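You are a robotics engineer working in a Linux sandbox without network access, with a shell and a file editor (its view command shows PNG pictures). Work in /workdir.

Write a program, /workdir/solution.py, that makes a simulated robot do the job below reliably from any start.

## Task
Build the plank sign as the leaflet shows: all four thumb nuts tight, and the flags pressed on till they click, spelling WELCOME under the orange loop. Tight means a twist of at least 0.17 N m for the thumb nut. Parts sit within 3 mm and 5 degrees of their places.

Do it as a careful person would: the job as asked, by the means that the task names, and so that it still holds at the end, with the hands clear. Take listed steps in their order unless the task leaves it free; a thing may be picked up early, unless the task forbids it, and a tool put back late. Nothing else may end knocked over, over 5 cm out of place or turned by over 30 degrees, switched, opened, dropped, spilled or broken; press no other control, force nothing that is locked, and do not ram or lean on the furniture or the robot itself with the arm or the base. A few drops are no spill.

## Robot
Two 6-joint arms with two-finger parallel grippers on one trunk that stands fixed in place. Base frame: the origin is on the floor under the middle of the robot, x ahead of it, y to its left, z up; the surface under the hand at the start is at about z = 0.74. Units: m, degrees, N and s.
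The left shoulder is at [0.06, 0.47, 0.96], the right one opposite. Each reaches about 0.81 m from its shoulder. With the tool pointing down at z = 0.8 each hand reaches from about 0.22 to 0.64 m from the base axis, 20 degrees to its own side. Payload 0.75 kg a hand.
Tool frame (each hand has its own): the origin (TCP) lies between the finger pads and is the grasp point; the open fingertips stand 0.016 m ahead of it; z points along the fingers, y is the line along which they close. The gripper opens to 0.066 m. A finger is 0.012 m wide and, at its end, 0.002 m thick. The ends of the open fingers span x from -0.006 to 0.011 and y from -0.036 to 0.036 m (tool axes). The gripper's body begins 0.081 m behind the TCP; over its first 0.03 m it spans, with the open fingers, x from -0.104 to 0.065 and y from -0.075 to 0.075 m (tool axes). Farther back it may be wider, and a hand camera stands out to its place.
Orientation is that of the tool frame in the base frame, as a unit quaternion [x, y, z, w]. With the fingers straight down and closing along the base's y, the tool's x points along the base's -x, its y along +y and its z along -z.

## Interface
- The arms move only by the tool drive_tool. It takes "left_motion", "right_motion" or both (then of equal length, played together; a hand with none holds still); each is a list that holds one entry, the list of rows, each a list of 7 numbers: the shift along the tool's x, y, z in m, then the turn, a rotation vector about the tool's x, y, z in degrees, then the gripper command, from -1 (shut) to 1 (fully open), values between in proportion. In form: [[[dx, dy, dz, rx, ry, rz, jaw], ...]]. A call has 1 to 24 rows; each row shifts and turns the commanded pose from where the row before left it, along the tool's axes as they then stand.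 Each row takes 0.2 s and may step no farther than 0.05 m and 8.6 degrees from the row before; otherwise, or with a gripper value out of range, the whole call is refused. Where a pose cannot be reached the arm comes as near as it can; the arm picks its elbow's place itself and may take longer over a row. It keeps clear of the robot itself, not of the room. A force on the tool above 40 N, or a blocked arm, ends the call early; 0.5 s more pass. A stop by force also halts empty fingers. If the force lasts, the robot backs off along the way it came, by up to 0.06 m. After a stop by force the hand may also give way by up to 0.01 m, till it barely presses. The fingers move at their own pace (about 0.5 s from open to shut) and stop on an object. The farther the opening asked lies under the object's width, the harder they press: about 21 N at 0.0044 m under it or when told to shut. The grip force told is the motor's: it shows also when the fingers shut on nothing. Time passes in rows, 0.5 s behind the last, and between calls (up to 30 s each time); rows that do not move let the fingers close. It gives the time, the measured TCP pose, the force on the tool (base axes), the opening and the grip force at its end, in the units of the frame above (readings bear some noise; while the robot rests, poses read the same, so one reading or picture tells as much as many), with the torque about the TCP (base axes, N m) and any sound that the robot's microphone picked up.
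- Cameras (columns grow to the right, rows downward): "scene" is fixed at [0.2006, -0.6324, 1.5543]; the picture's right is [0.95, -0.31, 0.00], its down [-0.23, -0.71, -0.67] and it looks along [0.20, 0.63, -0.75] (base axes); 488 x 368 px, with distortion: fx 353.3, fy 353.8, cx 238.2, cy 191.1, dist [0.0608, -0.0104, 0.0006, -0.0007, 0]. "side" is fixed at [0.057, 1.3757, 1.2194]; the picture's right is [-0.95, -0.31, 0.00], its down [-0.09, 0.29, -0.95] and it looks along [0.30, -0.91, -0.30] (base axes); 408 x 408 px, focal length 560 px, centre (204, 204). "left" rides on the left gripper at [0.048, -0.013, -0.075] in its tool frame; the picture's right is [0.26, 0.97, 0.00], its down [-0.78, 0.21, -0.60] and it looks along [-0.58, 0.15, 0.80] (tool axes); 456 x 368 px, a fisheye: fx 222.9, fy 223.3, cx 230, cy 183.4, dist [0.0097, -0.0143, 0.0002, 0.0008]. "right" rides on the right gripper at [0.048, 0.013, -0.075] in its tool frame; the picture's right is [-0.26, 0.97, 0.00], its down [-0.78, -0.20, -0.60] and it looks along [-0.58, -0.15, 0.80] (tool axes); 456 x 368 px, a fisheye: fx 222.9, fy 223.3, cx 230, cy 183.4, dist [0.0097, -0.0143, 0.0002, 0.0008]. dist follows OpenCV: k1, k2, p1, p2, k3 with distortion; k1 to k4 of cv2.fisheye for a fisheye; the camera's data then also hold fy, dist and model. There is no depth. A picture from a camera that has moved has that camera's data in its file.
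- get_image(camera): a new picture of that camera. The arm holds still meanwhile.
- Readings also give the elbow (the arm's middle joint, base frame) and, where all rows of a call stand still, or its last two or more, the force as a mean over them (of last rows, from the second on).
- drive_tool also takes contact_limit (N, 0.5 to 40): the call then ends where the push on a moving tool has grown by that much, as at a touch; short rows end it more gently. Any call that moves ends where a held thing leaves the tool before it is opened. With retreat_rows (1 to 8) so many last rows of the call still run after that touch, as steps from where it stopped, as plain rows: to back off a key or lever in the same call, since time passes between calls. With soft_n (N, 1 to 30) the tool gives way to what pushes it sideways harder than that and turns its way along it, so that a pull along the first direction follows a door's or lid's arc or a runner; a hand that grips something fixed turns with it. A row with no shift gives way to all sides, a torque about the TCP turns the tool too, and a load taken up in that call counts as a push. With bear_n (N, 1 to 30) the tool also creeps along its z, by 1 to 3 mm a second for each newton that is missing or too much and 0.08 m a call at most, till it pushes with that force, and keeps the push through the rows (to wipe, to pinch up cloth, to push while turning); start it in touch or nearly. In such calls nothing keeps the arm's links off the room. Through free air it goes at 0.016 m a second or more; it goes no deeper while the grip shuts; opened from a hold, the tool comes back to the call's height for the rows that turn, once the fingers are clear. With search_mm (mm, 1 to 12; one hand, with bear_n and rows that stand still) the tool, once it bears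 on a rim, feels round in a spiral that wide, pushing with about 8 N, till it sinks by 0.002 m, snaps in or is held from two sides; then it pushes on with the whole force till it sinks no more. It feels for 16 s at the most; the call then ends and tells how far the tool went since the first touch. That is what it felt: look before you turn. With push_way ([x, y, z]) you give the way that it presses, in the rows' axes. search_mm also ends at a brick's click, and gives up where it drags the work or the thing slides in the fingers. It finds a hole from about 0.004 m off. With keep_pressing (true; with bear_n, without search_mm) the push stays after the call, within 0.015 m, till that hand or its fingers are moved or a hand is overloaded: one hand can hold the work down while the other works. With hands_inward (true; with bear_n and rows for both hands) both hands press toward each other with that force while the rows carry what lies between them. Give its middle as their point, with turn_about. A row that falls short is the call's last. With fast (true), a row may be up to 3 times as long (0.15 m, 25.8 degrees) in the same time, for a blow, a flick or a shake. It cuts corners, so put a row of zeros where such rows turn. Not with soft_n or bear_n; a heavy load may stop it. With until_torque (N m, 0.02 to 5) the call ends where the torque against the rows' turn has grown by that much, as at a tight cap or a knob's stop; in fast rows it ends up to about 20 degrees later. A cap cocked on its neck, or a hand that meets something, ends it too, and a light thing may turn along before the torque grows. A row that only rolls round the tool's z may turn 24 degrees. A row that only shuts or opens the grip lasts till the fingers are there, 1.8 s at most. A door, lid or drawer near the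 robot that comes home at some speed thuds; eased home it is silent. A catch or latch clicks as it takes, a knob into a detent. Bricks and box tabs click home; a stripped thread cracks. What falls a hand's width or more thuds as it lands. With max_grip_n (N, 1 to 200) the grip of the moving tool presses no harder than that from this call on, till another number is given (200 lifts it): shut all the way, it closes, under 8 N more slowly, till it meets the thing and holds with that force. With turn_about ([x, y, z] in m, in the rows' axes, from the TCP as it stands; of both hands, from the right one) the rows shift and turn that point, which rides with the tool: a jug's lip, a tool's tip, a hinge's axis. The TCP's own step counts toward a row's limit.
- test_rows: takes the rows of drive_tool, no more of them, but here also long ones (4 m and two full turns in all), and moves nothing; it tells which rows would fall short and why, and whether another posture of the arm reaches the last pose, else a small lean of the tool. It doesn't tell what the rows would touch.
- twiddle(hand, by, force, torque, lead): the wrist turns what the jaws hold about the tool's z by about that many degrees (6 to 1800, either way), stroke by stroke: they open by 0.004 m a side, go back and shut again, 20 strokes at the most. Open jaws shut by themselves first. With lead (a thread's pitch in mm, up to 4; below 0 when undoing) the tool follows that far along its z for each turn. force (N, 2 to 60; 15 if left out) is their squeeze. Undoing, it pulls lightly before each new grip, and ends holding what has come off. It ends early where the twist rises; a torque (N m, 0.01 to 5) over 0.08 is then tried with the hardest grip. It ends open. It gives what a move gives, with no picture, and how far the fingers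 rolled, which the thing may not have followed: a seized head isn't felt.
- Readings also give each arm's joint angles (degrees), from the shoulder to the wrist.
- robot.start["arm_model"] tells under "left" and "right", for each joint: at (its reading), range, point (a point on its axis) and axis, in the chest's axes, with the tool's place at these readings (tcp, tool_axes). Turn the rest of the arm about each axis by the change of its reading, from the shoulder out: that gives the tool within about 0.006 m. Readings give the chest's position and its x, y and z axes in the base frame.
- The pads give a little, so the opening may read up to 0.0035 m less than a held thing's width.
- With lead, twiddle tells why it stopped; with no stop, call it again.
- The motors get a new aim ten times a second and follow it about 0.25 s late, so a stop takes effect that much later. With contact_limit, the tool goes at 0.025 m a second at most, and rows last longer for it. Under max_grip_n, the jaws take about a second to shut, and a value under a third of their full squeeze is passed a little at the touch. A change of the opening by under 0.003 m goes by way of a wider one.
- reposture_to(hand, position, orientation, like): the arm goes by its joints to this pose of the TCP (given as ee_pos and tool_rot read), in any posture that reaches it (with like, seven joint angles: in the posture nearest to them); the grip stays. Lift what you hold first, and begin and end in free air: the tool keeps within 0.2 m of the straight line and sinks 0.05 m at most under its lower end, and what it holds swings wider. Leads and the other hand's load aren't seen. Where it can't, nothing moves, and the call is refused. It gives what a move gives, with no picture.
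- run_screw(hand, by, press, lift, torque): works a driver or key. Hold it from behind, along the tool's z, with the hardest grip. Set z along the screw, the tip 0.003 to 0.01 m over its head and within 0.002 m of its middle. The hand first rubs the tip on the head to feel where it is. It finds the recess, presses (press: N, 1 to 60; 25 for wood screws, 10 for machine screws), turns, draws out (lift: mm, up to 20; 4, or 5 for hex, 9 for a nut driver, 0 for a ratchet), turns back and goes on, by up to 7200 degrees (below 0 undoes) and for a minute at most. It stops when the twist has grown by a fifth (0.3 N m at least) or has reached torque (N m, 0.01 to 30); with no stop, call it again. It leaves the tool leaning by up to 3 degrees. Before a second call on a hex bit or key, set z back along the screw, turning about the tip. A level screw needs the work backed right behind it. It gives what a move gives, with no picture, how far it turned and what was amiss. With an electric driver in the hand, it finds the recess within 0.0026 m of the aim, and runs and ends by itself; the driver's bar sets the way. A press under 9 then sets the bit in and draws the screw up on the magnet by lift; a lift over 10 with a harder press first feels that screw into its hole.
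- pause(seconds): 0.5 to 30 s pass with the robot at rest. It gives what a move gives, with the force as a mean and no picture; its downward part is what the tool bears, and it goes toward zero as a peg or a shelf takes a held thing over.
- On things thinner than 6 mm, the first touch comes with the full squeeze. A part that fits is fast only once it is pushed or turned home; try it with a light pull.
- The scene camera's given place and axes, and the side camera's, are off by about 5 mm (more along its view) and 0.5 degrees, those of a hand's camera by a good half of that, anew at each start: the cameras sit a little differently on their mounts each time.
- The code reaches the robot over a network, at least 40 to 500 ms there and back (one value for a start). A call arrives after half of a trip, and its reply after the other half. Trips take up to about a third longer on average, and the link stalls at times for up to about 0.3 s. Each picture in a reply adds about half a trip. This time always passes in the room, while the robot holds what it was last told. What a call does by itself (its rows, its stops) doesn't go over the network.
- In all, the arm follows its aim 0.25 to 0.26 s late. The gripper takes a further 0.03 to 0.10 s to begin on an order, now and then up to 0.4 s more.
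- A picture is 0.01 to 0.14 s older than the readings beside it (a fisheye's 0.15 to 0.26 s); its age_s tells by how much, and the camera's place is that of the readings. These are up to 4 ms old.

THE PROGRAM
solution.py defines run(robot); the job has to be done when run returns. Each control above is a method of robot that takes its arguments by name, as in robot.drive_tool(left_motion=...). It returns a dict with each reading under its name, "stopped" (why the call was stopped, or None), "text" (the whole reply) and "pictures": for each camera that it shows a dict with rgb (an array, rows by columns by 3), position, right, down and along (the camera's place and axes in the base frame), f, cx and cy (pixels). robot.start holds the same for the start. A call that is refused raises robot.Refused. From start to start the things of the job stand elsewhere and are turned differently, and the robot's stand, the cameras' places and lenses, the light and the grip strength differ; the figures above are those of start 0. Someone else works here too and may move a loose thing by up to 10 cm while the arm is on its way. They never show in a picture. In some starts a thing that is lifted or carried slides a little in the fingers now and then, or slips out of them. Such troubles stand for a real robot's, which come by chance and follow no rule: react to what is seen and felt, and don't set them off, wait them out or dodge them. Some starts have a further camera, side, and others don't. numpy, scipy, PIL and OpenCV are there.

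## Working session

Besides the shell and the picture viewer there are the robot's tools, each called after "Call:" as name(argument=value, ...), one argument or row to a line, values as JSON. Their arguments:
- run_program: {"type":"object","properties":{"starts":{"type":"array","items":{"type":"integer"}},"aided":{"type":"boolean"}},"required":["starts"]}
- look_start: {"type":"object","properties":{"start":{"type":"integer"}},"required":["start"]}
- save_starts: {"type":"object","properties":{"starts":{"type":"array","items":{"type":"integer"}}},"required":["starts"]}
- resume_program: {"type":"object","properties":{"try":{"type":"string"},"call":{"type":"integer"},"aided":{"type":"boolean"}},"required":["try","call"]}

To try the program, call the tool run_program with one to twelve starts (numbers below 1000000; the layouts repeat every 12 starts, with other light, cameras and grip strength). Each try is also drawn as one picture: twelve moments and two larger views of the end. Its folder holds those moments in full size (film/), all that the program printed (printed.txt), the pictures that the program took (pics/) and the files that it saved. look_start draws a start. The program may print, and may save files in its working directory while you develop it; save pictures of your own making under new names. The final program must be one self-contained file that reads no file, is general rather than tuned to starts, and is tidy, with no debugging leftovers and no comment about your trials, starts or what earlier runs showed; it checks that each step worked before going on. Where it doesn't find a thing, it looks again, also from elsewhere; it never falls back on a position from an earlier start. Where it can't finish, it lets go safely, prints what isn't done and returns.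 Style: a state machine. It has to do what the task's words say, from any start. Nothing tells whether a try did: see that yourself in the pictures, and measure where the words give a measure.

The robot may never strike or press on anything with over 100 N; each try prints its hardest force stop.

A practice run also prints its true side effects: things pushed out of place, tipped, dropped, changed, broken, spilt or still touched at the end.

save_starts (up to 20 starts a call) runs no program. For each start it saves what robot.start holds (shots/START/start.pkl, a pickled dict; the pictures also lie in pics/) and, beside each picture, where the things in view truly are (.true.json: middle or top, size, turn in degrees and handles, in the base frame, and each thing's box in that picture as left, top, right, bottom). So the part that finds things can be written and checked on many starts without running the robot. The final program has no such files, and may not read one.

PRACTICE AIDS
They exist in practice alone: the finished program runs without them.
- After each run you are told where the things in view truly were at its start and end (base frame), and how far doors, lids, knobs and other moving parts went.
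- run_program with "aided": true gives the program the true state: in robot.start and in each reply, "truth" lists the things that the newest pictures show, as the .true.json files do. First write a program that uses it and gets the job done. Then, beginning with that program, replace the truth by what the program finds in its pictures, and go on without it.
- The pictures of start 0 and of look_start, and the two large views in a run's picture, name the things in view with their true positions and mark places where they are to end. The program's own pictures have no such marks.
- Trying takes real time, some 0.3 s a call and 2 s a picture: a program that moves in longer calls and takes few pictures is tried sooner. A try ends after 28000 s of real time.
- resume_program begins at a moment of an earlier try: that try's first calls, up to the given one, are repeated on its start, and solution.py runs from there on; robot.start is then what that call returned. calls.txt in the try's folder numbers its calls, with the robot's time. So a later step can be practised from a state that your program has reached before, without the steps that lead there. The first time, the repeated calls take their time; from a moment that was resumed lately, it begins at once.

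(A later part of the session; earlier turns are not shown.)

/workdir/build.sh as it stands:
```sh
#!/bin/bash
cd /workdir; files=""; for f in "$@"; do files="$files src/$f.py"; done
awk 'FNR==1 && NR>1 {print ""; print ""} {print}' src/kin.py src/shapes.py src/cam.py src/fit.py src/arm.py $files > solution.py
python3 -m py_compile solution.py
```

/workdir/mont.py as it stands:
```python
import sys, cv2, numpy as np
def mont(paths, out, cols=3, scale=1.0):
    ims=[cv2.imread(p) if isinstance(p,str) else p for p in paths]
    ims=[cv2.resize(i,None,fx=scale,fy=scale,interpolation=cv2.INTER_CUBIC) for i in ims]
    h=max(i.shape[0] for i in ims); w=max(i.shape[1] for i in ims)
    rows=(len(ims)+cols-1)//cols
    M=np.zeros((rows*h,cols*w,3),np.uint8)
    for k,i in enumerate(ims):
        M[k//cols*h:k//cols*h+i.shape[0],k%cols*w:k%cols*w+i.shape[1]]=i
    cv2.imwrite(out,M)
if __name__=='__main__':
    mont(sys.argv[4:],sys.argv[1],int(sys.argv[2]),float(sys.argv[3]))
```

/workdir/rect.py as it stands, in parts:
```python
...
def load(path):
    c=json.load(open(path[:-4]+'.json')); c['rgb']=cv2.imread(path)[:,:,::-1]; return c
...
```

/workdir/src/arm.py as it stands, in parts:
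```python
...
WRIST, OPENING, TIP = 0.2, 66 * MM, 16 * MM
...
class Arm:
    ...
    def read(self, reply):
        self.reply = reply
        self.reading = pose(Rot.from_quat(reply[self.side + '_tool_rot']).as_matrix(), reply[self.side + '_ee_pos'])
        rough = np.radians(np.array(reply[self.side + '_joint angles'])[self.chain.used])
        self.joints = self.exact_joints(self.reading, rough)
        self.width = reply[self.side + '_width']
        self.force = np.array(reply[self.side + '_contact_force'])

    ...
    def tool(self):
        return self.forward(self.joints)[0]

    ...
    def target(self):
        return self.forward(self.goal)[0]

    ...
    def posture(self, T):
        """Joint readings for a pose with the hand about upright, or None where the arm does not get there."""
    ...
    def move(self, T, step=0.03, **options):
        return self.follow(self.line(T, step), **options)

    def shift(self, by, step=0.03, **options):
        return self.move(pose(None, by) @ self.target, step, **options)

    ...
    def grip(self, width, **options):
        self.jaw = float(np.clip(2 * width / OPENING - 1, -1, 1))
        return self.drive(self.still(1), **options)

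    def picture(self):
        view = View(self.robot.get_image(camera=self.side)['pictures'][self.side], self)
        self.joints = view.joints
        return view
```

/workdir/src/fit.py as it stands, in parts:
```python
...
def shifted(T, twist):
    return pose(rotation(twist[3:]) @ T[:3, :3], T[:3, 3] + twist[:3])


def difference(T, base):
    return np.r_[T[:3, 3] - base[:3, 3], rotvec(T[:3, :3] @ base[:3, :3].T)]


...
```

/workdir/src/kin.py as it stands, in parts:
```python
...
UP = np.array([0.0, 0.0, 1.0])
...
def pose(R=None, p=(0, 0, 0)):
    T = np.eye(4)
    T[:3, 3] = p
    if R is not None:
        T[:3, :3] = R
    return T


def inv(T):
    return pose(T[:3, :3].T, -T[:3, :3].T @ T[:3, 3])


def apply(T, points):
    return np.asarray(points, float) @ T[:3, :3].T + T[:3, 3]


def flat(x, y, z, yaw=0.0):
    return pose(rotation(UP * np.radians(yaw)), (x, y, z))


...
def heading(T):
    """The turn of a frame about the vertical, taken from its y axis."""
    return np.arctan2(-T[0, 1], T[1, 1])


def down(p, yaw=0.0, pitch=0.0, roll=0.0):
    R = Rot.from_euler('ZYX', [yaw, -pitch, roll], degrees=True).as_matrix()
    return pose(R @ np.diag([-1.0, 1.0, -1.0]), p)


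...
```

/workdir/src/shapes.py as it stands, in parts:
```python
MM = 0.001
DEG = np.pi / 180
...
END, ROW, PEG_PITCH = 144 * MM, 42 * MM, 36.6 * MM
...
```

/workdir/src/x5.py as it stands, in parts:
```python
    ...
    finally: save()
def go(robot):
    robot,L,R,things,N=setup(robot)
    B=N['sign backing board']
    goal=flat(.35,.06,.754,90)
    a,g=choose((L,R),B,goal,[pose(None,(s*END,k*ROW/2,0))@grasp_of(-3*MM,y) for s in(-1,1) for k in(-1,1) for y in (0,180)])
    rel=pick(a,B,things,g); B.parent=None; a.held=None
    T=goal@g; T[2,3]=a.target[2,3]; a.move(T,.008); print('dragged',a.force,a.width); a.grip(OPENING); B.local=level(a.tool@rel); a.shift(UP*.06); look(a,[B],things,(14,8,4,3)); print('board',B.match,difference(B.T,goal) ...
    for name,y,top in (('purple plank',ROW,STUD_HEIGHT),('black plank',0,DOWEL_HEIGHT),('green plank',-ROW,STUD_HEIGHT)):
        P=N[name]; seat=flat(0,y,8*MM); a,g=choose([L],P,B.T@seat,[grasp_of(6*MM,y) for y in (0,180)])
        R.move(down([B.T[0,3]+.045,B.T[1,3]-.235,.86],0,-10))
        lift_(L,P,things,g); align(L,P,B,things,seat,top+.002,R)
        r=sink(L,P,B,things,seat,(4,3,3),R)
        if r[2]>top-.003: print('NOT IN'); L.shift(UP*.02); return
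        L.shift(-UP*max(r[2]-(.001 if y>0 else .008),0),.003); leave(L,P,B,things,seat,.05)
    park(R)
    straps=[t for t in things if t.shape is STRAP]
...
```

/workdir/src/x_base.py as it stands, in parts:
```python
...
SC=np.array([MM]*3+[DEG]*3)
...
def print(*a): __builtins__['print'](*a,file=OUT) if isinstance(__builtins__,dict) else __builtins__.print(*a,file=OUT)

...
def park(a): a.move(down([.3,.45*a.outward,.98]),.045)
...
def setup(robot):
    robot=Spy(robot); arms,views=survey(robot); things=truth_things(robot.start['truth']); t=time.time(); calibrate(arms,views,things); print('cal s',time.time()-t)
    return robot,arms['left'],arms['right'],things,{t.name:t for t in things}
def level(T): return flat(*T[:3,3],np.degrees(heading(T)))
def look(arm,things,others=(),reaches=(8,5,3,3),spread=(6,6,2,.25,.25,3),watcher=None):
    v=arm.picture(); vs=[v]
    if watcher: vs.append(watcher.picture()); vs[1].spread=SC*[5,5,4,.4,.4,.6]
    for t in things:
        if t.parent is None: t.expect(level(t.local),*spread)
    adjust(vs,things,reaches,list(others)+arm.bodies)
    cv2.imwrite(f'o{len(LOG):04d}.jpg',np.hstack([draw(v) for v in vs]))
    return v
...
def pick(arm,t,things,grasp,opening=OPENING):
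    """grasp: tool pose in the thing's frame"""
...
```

View /workdir/v/a.png

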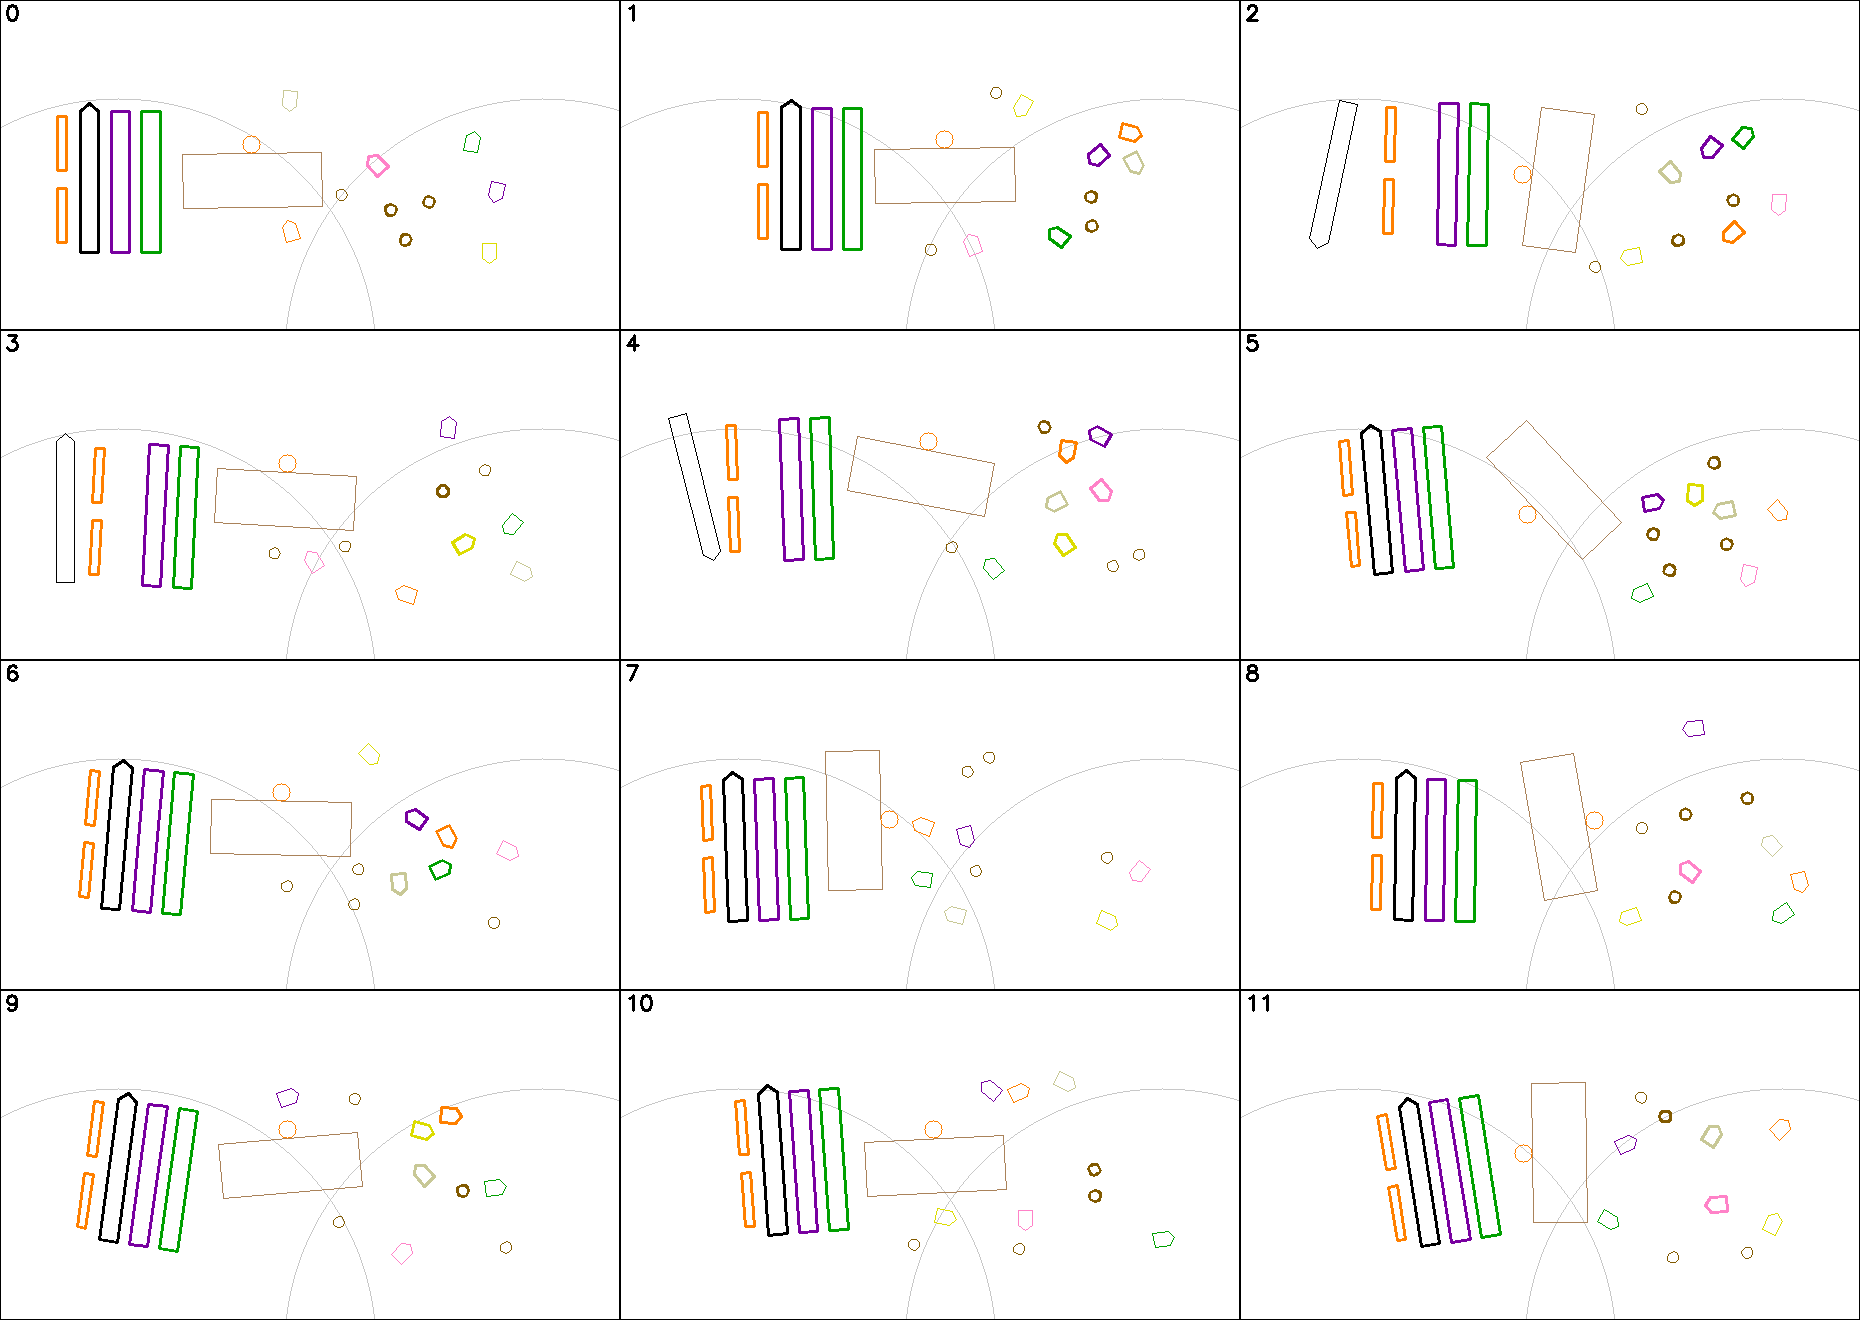

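View /workdir/start0/pics/000_scene.png

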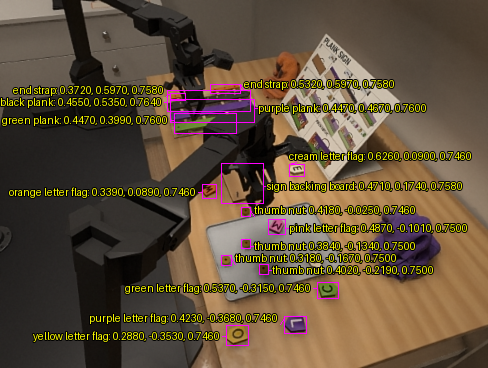

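```bash
cd /workdir; sed -n 36,58p runs/012_start5/calls.txt | cut -c1-260; python3 mont.py v/a.png 2 0.9 runs/012_start5/o0038.jpg runs/012_start5/o0041.jpg runs/012_start5/o0046.jpg runs/012_start5/o0053.jpg; python3 - <<'E'
import pickle,numpy as np
L=pickle.load(open('/workdir/runs/012_start5/log.pkl','rb'))
print([ (t['name'],t['centre'],t['yaw']) for t in L[0]['start']['truth'] if 'board' in t['name']])
for i in range(44,54):
    l=L[i]; r=l['reply']
    if l['kind']=='drive_tool': print(i,r['right_ee_pos'],r['right_contact_force'],r['right_wrist_torque'],r['right_width'],r['stopped'],len(l['args'].get('right_motion',[[]])[0]), np.round(l['args'].get('right_motion',[[[0]]])[0][0],4))
    else: print(i,[ t for t in r['truth'] if 'board' in t['name']])
E
```

```text
36 67.4 s drive_tool
37 67.5 s get_image
38 69.1 s drive_tool
39 70.3 s drive_tool
40 70.5 s get_image
41 71.9 s drive_tool
42 72.9 s drive_tool
43 74.0 s drive_tool
44 75.0 s drive_tool
45 75.1 s get_image
46 76.5 s drive_tool
47 77.6 s drive_tool
48 79.1 s drive_tool
49 81.2 s drive_tool
50 82.4 s drive_tool
51 84.1 s drive_tool
52 84.2 s get_image
53 87.8 s drive_tool
54 91.3 s drive_tool
55 94.2 s drive_tool
56 94.3 s get_image
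57 95.9 s drive_tool
58 96.9 s drive_tool
[('sign backing board', [0.481, 0.051, 0.758], 43.0)]
44 [0.4079, -0.0776, 0.782] [0.3, 1.6, -8.3] [0.27, -0.16, -0.05] 0.066 None 2 [-1.700e-03 -3.000e-04 -4.900e-03  8.760e-02 -5.480e-01 -1.475e-01
  1.000e+00]
45 [{'name': 'sign backing board', 'centre': [0.481, 0.051, 0.758], 'size': [0.31, 0.161, 0.036], 'yaw': 43.0, 'tilt': 0, 'foot_top_z': [0.74, 0.776]}]
46 [0.4096, -0.075, 0.7782] [-1.1, -0.3, 3.2] [-0.07, -0.02, 0.05] 0.066 None 3 [ 6.2000e-03 -1.0000e-04  2.3900e-02 -3.5900e-02  1.5784e+00  3.1000e-03
  1.0000e+00]
47 [0.4075, -0.078, 0.7727] [-1.8, -1.9, 2.6] [0.12, -0.07, -0.01] 0.066 None 2 [ 3.000e-03 -9.000e-04  5.300e-03  9.730e-02  7.860e-01  1.327e-01
  1.000e+00]
48 [0.4078, -0.0784, 0.7726] [-1.9, -1.7, 4.3] [-0.15, -0.1, -0.02] 0.0472 None 1 [ 0.  0.  0.  0.  0.  0. -1.]
49 [0.3831, -0.082, 0.7718] [-6.3, -7.3, 0.5] [0.04, -0.08, 0.03] 0.0 stopped in row 8 (right hand): the held thing left the tool; the commanded pose is now the measured one 10 [-1.0000e-03  4.1000e-03 -1.2800e-02  2.2100e-02 -1.4595e+00 -6.0795e+00
 -1.0000e+00]
50 [0.3829, -0.0802, 0.7734] [-7.4, -8.7, 2.3] [0.28, -0.12, -0.05] 0.066 None 1 [0. 0. 0. 0. 0. 0. 1.]
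51 [0.3828, -0.0809, 0.8261] [0.8, -1.0, -5.6] [0.26, -0.11, -0.05] 0.066 None 5 [-0.0021 -0.0011 -0.0271  0.4268 -0.7352  0.0277  1.    ]
52 [{'name': 'sign backing board', 'centre': [0.471, 0.042, 0.758], 'size': [0.31, 0.161, 0.036], 'yaw': 43.0, 'tilt': 0, 'foot_top_z': [0.74, 0.776]}]
53 [0.2983, -0.4459, 0.978] [8.0, 1.5, 0.1] [-0.05, -0.33, -0.02] 0.066 None 14 [ 3.3900e-02  1.5000e-03 -9.7000e-03 -1.5880e-01  2.2040e-01  6.3884e+00
  1.0000e+00]
```

View /workdir/v/a.png

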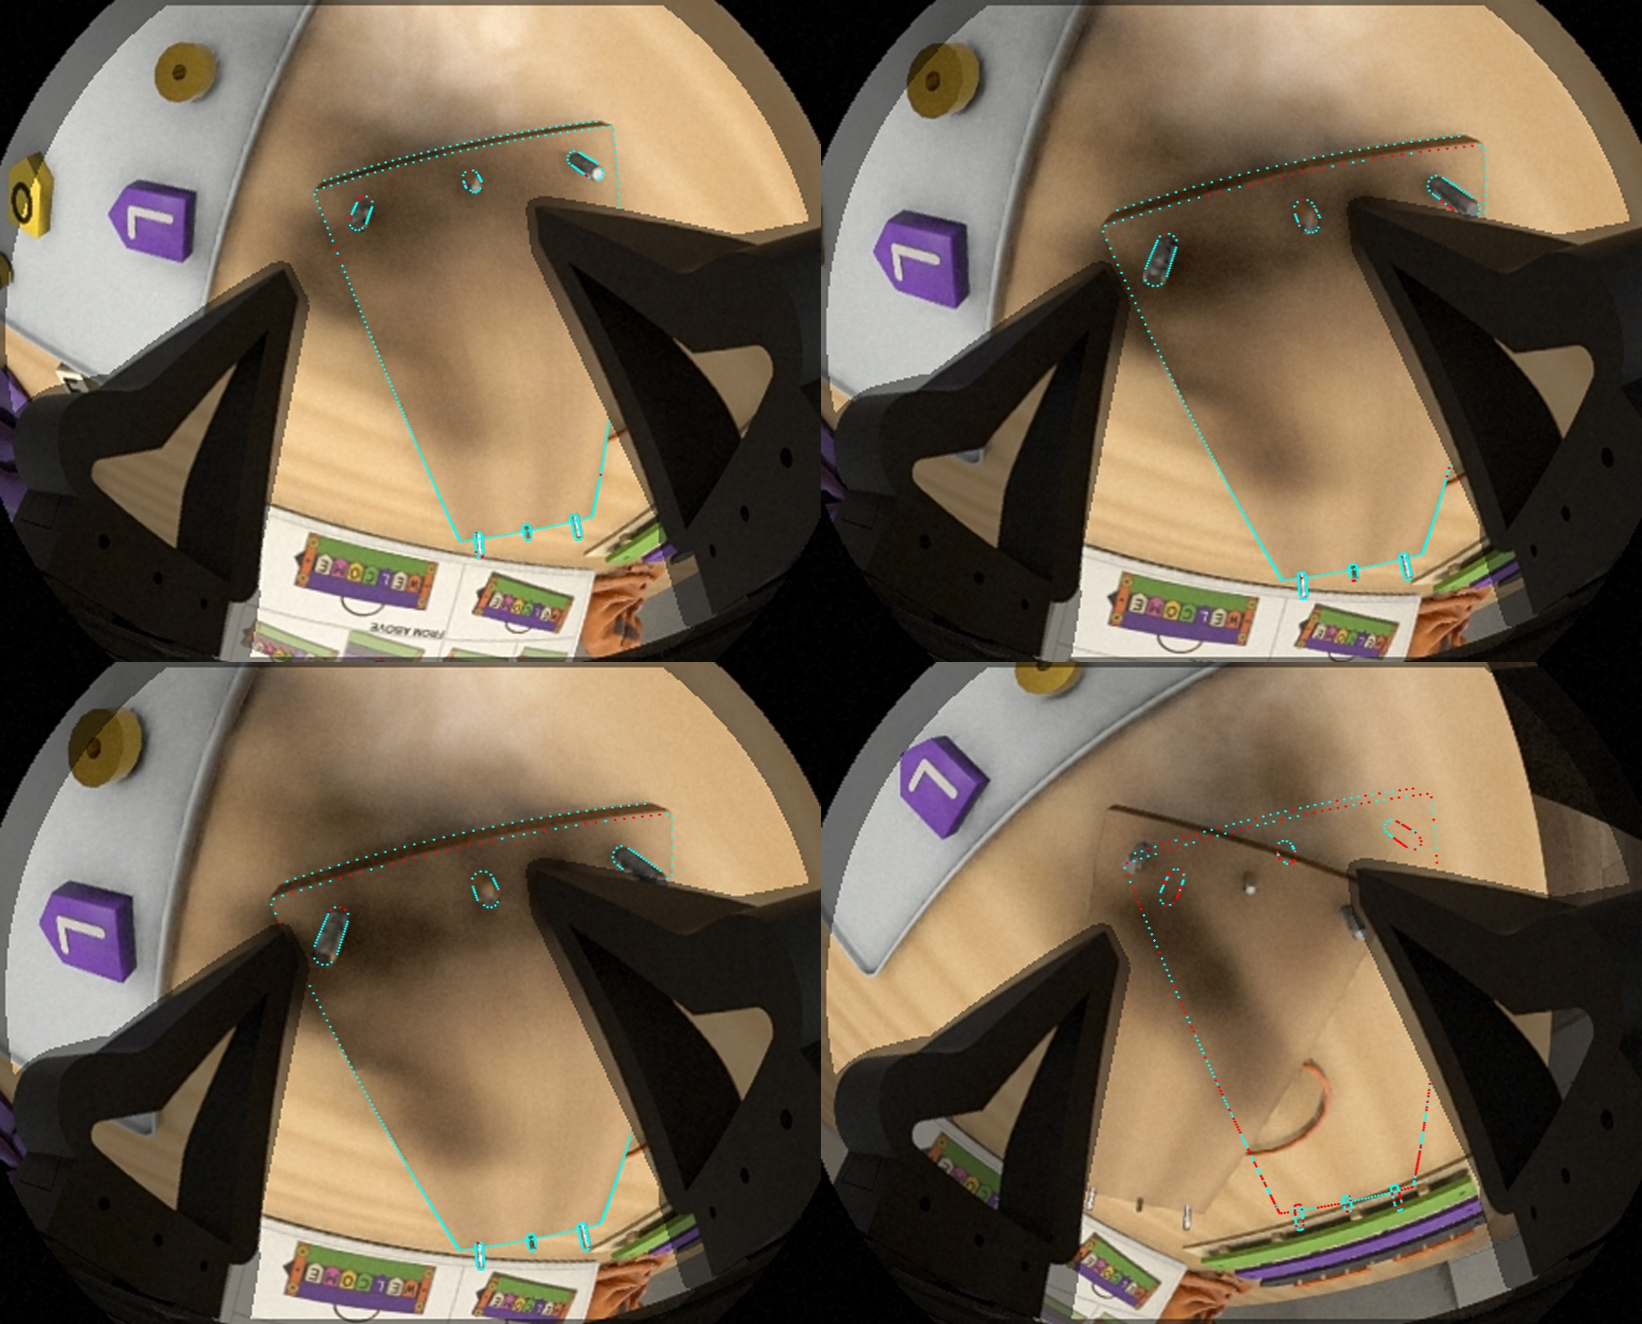

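```bash
cd /workdir; cat > src/x6.py <<'E'
def trail(T,pin,to,c=.14):
    out=[]
    n=int(np.linalg.norm(to-apply(T,pin))/.004)+1
    for k in range(n):
        p=apply(T,pin); r=(p-T[:3,3])[:2]; d=((to-p)/(n-k))[:2]; t=np.array([-r[1],r[0]])
        f=np.linalg.solve(np.eye(2)+np.outer(t,t)/c**2,d)
        T=shifted(T,np.r_[f,0,0,0,t@f/c**2]); out.append(T)
    return out
def btruth(robot):
    for t in robot.truth:
        if 'board' in t['name']: return flat(*t['centre'][:2],.754,t['yaw'])@pose(None,(0,-.0205,0))
def show(T): return np.r_[T[:2,3]/MM,heading(T)/DEG]
def pull(robot,a,B,things,pin,goal):
    p=apply(B.T,pin); out=p-a.shoulder; yaw=np.degrees(np.arctan2(out[1],out[0]))
    for tilt in (0,10,20,30,40):
        G=pose(None,p+UP*.005)@down((0,0,0),yaw,tilt)@pose(None,(-3.5*MM,0,-TIP))
        if a.posture(G) is not None and a.posture(pose(None,UP*.06)@G) is not None: break
    g=inv(B.T)@G; print('tilt',tilt)
    pick(a,B,things,g,.04); B.parent=None; a.held=None
    to=apply(goal,pin); to[2]=p[2]
    path=trail(level(B.T),pin,to); z=a.target[2,3]
    for T in path[4::5]+path[-1:]:
        G=T@g; G[2,3]=z
        ok=a.move(G,.005); a.picture(); print(ok,'pred',show(T),'true',show(btruth(robot)),a.force,a.width,(a.tool[2,3]-z)/MM)
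        if not ok: break
    a.grip(.04); B.local=btruth(robot); a.shift(UP*.06); look(a,[B],things,(14,8,4,3)); print('board',B.match,difference(B.T,goal)/SC); park(a)
def go(robot):
    robot,L,R,things,N=setup(robot)
    B=N['sign backing board']
    goal=flat(.35,.06,.754,90)
    pull(robot,R,B,things,np.array([-END,ROW,0]),goal)
    pull(robot,L,B,things,np.array([END,ROW,0]),goal)
    pull(robot,R,B,things,np.array([-END,ROW,0]),goal)
    pull(robot,L,B,things,np.array([END,ROW,0]),goal)
    rest(robot,L,R,things,N,B)
E
python3 - <<'E'
s=open('/workdir/src/x5.py').read()
a=s.index('def go(robot):'); b=s.index("    for name,y,top in (('purple plank'")
s=s[:a]+'def rest(robot,L,R,things,N,B):\n'+s[b:]
open('/workdir/src/x5b.py','w').write(s)
E
./build.sh x_base x5b x6
```

```text
(no output)
```

Call:
run_program(
  starts=[5],
  aided=true,
)

```text
start 5: the program ran to its end; ended at 251 s after 215 calls; force stops 0; side effects: we top is still touched; picture: runs/013_start5/film.png
truly, at the start (base frame, m): sign backing board middle [0.481, 0.051, 0.758], turned 43.0 degrees; purple plank middle [0.473, 0.361, 0.76], turned 5.0 degrees; black plank middle [0.475, 0.43, 0.764], turned 5.0 degrees; green plank middle [0.479, 0.293, 0.76], turned 5.0 degrees; end strap middle [0.386, 0.483, 0.758], turned -85.0 degrees; end strap middle [0.545, 0.499, 0.758], turned -85.0 degrees; thumb nut middle [0.375, -0.347, 0.75], turned -66.0 degrees; thumb nut middle [0.556, -0.319, 0.75], turned -139.0 degrees; thumb nut middle [0.317, -0.22, 0.75], turned -58.0 degrees; thumb nut middle [0.397, -0.184, 0.75], turned 9.0 degrees; orange letter flag middle [0.446, -0.464, 0.746], turned -48.0 degrees; cream letter flag middle [0.45, -0.341,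 0.75], turned -168.0 degrees; purple letter flag middle [0.468, -0.185, 0.75], turned 10.0 degrees; green letter flag middle [0.264, -0.157, 0.746], turned -154.0 degrees; yellow letter flag middle [0.483, -0.277, 0.75], turned -93.0 degrees; pink letter flag middle [0.304, -0.395, 0.746], turned -104.0 degrees
truly, at the end (base frame, m): sign backing board middle [0.328, 0.061, 0.758], turned 89.0 degrees; purple plank middle [0.307, 0.064, 0.792], turned 89.0 degrees; black plank middle [0.475, 0.43, 0.764], turned 5.0 degrees; green plank middle [0.479, 0.293, 0.76], turned 5.0 degrees; end strap middle [0.386, 0.483, 0.758], turned -85.0 degrees; end strap middle [0.545, 0.499, 0.758], turned -85.0 degrees; thumb nut middle [0.377, -0.363, 0.75], turned -63.0 degrees; thumb nut middle [0.556, -0.327, 0.75], turned -136.0 degrees; thumb nut middle [0.314, -0.238, 0.75], turned -55.0 degrees; thumb nut middle [0.392, -0.198, 0.75], turned 11.0 degrees; orange letter flag middle [0.446, -0.464, 0.746], turned -48.0 degrees; cream letter flag middle [0.452, -0.354, 0.75], turned -165.0 degrees; purple letter flag middle [0.463, -0.196, 0.75], turned 12.0 degrees; green letter flag middle [0.261, -0.158, 0.746], turned -161.0 degrees; yellow letter flag middle [0.482, -0.288, 0.75], turned -91.0 degrees; pink letter flag middle [0.306, -0.409, 0.746], turned -88.0 degrees
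```

```bash
cd /workdir; cat runs/013_start5/out.txt | cut -c1-200
```

```text
left mount [-4.43  2.47  3.7 ] [-0.99  0.21 -0.17  2.72  2.24  0.61] [ 7.66  4.05  2.77 -0.93 -0.45 -0.78]
right mount [-2.69 -0.74 -0.31] [-0.06  0.23 -0.19 -0.15 -1.21  3.77] [-4.9  -0.86  2.23 -0.4   0.99 -0.35]
[('sign b', 0.96), ('purple', 0.96), ('black ', 0.91), ('green ', 0.98), ('end st', 0.97), ('end st', 0.96), ('thumb ', 0.84), ('thumb ', 0.86), ('thumb ', 0.93), ('thumb ', 0.95), ('orange', 0.98), (
cal s 7.789787769317627
tilt 0
pick sign backing board 0.95 [ 0.44  3.41 16.08 -0.03 -0.26  0.51] [0.07 0.06 0.11 0.07 0.09 0.03]
pick sign backing board 0.94 [ 0.2   1.43  9.26  0.05  0.05 -0.05] [0.06 0.06 0.11 0.07 0.08 0.03]
at grasp [-0.07  0.57  0.97  0.11 -0.02 -0.03] [1.3 2.2 3.4]
width 0.005 25.7 [ 0.03  0.07  0.47  0.11 -0.02 -0.13]
True pred [478.91  26.01  44.55] true [481.24  24.25  44.  ] [10.8 15.6 -5.2] 0.005 -0.8122573038468195
True pred [463.63  14.69  45.67] true [466.75  12.76  46.  ] [ 9.5 13.4 -5.1] 0.005 -0.4350760590050573
True pred [448.38   3.18  46.73] true [450.99   4.02  47.  ] [ 9.4 12.8 -5.3] 0.005 -0.7207757065785803
True pred [436.22  -6.16  47.52] true [439.23  -4.72  48.  ] [ 7.7 11.1 -7.8] 0.005 -0.5304564521426691
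board 0.9484898766319203 [ 89.18 -62.13   3.13   0.25  -0.44 -41.56]
tilt 0
pick sign backing board 0.9 [ 0.94  1.49 17.35  0.06 -0.05 -0.34] [0.1  0.07 0.47 0.15 0.15 0.05]
pick sign backing board 0.88 [ 1.38  0.54 12.94 -0.19 -0.17 -0.03] [0.11 0.07 0.46 0.15 0.15 0.05]
at grasp [ 0.36  0.45 -0.62  0.16  0.1   0.19] [ 14.5 -11.   -3.5]
width 0.005 25.8 [-0.74  0.34 -0.7   0.2   0.2   0.19]
True pred [430.22  -0.47  52.35] true [432.15   1.38  52.  ] [ 17.1 -12.6  -2.1] 0.005 -0.16654245332226036
True pred [421.66   2.73  56.36] true [423.     5.54  56.  ] [ 16.2 -11.7  -2.6] 0.005 -0.3046901954167902
True pred [413.29   6.65  60.35] true [413.75   9.75  60.  ] [ 13.7 -11.5  -1.3] 0.005 0.02906758670173648
True pred [405.02  11.3   64.31] true [404.43  13.01  64.  ] [12.5 -9.8 -1.7] 0.005 0.07386738004311333
True pred [396.75  16.68  68.23] true [395.01  16.32  68.  ] [ 12.5 -10.6  -3. ] 0.005 0.24345181429263896
True pred [388.37  22.78  72.07] true [386.38  22.33  71.  ] [ 10.8 -10.5  -2.2] 0.005 0.3499717303868666
True pred [379.8   29.56  75.84] true [376.8   28.69  75.  ] [10.5 -9.6 -3.2] 0.005 0.6227760868794396
True pred [370.96  36.98  79.5 ] true [367.05  35.74  78.  ] [10.2 -9.8 -3. ] 0.005 0.9188333203949961
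True pred [361.77  44.99  83.06] true [357.25  43.79  81.  ] [ 6.9 -7.6 -4.3] 0.005 1.689763542590983
True pred [352.18  53.55  86.49] true [347.39  50.86  84.  ] [ 8.7 -8.3 -3.4] 0.005 1.6066422617386777
True pred [346.2   58.94  88.49] true [340.45  56.57  86.  ] [ 8.  -9.4 -3.9] 0.005 1.5214862899797232
board 0.9638691333156927 [-9.59 -2.33 -0.12  0.23  0.23 -4.47]
tilt 0
pick sign backing board 0.94 [-0.13  1.82 15.7  -0.04 -0.28 -0.41] [0.15 0.12 0.31 0.08 0.2  0.04]
pick sign backing board 0.92 [ 0.09  0.62  9.55 -0.08  0.3   0.13] [0.15 0.13 0.29 0.09 0.18 0.04]
at grasp [ 0.61 -0.64 -0.49 -0.2   0.02 -0.25] [0.  0.2 3.6]
width 0.005 25.6 [ 0.41 -0.34 -0.58 -0.04 -0.02 -0.34]
True pred [347.86  59.87  89.47] true [347.49  59.28  88.  ] [ -7.7 -11.4   4.6] 0.005 -0.2792545439060934
True pred [349.59  60.13  90.16] true [348.5   60.64  89.  ] [ -8.8 -12.6   5.6] 0.005 -0.2751547384001185
board 0.9617825354870914 [-2.2   1.2   1.99 -0.19 -0.26 -1.08]
tilt 0
pick sign backing board 0.98 [-1.41  0.54 18.09  0.15  0.05 -0.08] [0.44 0.13 0.4  0.14 0.15 0.16]
pick sign backing board 0.97 [ 0.01 -1.4  10.79 -0.07 -0.1  -0.33] [0.45 0.14 0.38 0.14 0.16 0.17]
at grasp [-0.27  0.22 -0.36 -0.03  0.05 -0.02] [ 0.9 -2.6  4. ]
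width 0.005 25.6 [-0.68  0.4  -0.44  0.01  0.16 -0.02]
True pred [349.42  59.82  89.77] true [348.5   60.64  89.  ] [ 4.4 -2.7  4.3] 0.005 -0.16561342137766388
board 0.9893114981634659 [-0.63  1.32  0.4   0.23  0.03 -1.27]
pick purple plank 0.99 [-1.23 -0.17 16.94 -0.06  0.08 -0.05] [0.67 0.07 0.13 0.24 0.11 0.03]
pick purple plank 0.99 [-0.67 -0.17 10.15  0.01 -0.04 -0.08] [0.68 0.07 0.12 0.24 0.11 0.03]
at grasp [-0.24  0.12 -0.35  0.15  0.01 -0.16] [ 1.6  0.1 -6.5]
width 0.0396 25.9 [-0.11 -0.68  0.15 -0.08 -0.12 -0.05]
in hand 0.98 [-0.72  0.43 -0.7   0.24  0.27 -0.06] [0.76 0.05 0.16 0.68 0.1  0.03]
  0 0.98 0.98 err [-3.87 -0.3  -1.56 -0.59  0.92  0.01]
  1 0.97 1.0 err [-1.7   3.04 -1.32 -0.78  1.04 -0.3 ]
  2 0.98 0.98 err [ 1.91 -2.6   2.59  0.13 -0.12 -0.17]
  3 0.98 0.98 err [ 0.52 -4.02  3.34  0.08 -0.11  0.09]
  4 0.97 0.98 err [-1.14 -0.09 -0.8   0.63 -0.08  0.01]
  5 0.96 0.98 err [ 1.99  2.03 -3.45  0.59  0.08  0.15]
  6 0.99 0.98 err [ 0.14  1.15  1.39 -0.11  0.01  0.07]
  7 0.96 0.99 err [-0.39  0.6   1.47 -0.15 -0.05  0.16]
  8 0.97 0.99 err [-0.32  2.69  0.71 -0.43 -0.06 -0.11]
  9 0.97 1.0 err [ 0.54 -0.15 -0.28 -0.69  0.19 -0.11]
  down 4 [-0.22 -0.58 -1.61] [ 0.2 -1.3  2.1] rel [-0.5  -0.96 22.52 -0.13  0.14 -0.12]
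  down 3 [ 0.19 -1.05 -2.55] [-0.5 -0.6  7.6] rel [ 2.18 -1.51 21.24 -0.26  0.26 -0.24]
  down 3 [ 0.33 -1.23 -2.62] [-1.5  1.1 12.8] rel [ 2.28 -1.71 21.16 -0.28  0.34 -0.19]
NOT IN
```

View /workdir/runs/013_start5/film.png

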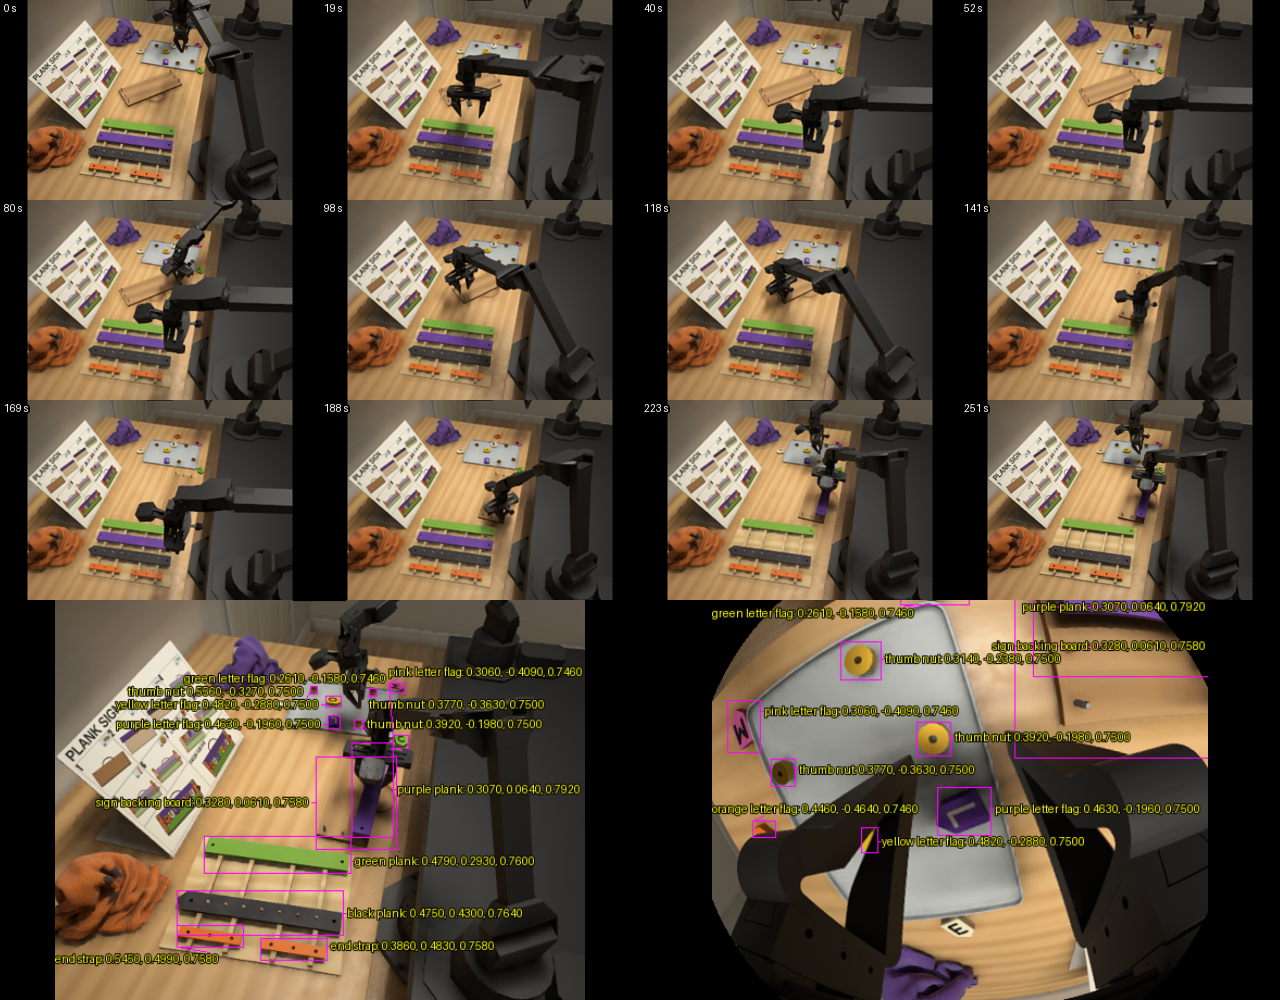

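```bash
cd /workdir; ls runs/013_start5/o*.jpg | tail -15 | tr '\n' ' '; python3 - <<'E'
exec(open('dev.py').read())
L=pickle.load(open('/workdir/runs/013_start5/log.pkl','rb'))
P=None
for i in range(168,len(L)):
    l=L[i]; r=l['reply']
    if l['kind']=='drive_tool':
        T=pose(Rot.from_quat(r['left_tool_rot']).as_matrix(),r['left_ee_pos'])
        if P is not None: print(i,difference(T,P)/SC,r['left_joint angles'],r['left_contact_force'])
        P=T
E
f=$(ls runs/013_start5/o*.jpg | tail -4); python3 mont.py v/a.png 1 1 $(echo $f | cut -d' ' -f1,4)
```

```text
runs/013_start5/o0172.jpg runs/013_start5/o0175.jpg runs/013_start5/o0178.jpg runs/013_start5/o0181.jpg runs/013_start5/o0184.jpg runs/013_start5/o0187.jpg runs/013_start5/o0190.jpg runs/013_start5/o0193.jpg runs/013_start5/o0196.jpg runs/013_start5/o0199.jpg runs/013_start5/o0202.jpg runs/013_start5/o0205.jpg runs/013_start5/o0209.jpg runs/013_start5/o0212.jpg runs/013_start5/o0215.jpg 169 [ 0.1  -0.8   0.5  -0.23 -0.12  0.11] [15.9, 32.3, 0.0, 102.1, -2.5, 43.3, 19.5] [-1.8, 1.5, -0.1]
170 [-0.9   0.5  43.6   0.11  0.12  0.12] [15.9, 26.8, 0.0, 101.4, -2.4, 49.5, 19.3] [1.2, -1.4, -7.8]
172 [-171.6  -302.5    -2.1    -5.8    -1.58   83.51] [60.6, 34.9, 0.0, 87.0, -3.8, 56.2, 148.3] [-5.6, 8.9, 0.5]
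175 [  1.7   -0.4  -18.8    0.15  -0.33   0.01] [60.6, 37.1, 0.0, 87.3, -4.3, 53.8, 148.7] [1.1, -2.2, 3.4]
178 [-1.8  -0.2  -0.8   0.08  0.08  0.16] [60.8, 37.1, 0.0, 87.4, -4.3, 53.7, 149.1] [2.5, -3.0, 4.4]
181 [-4.5   2.3  -3.6   0.05  1.14 -0.24] [60.8, 37.1, 0.0, 88.2, -3.1, 53.5, 148.1] [6.3, -11.8, -5.1]
184 [ 1.5   1.1   0.4   0.08 -0.09 -0.24] [60.6, 37.0, 0.0, 88.2, -3.2, 53.5, 147.7] [2.3, -3.7, -6.7]
187 [ 1.5  -4.    3.8  -0.5  -0.14  0.23] [60.6, 37.0, 0.0, 87.4, -3.1, 53.8, 147.8] [-0.2, 2.3, -6.7]
190 [-2.2  -1.7   1.7   0.08 -0.08  0.  ] [61.0, 37.0, 0.0, 87.1, -3.3, 54.2, 148.3] [-3.7, 8.0, -0.4]
193 [ 0.9   0.8  -4.1   0.41  0.07 -0.15] [60.9, 37.6, 0.0, 86.8, -3.5, 54.3, 148.3] [-5.1, 8.7, 1.5]
196 [ 0.3   0.4   0.1   0.16 -0.01  0.  ] [60.9, 37.6, 0.0, 86.8, -3.6, 54.4, 148.2] [1.2, -3.7, -5.5]
199 [ 0.6   1.1   0.3   0.08 -0.09  0.08] [60.8, 37.5, 0.0, 86.9, -3.6, 54.4, 148.3] [6.4, -13.3, -7.2]
202 [-0.8   2.9   0.9   0.17  0.16  0.01] [60.7, 37.0, 0.0, 87.7, -3.6, 54.3, 148.2] [7.6, -14.4, -5.6]
205 [ 0.5  -0.8  -0.2  -0.49 -0.14 -0.09] [60.7, 36.9, 0.0, 87.8, -3.5, 53.8, 148.1] [7.5, -14.0, -6.5]
206 [ 0.5 -0.1 -1.2 -0.4  0.1 -0.1] [60.5, 36.9, 0.0, 88.1, -3.2, 53.2, 147.6] [0.2, -1.3, 2.1]
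209 [ 0.4  -0.1  -1.   -0.17 -0.16 -0.  ] [60.5, 37.0, 0.0, 88.3, -3.2, 52.7, 147.6] [-0.5, -0.6, 7.6]
212 [ 0.2  -0.1   0.   -0.08 -0.08 -0.  ] [60.5, 37.0, 0.0, 88.3, -3.2, 52.6, 147.6] [-1.5, 1.1, 12.8]
215 [-1.7   3.6  11.9   0.98  0.45  0.43] [60.5, 35.7, 0.0, 88.0, -3.2, 55.4, 147.9] [-0.1, 0.3, -7.5]
```

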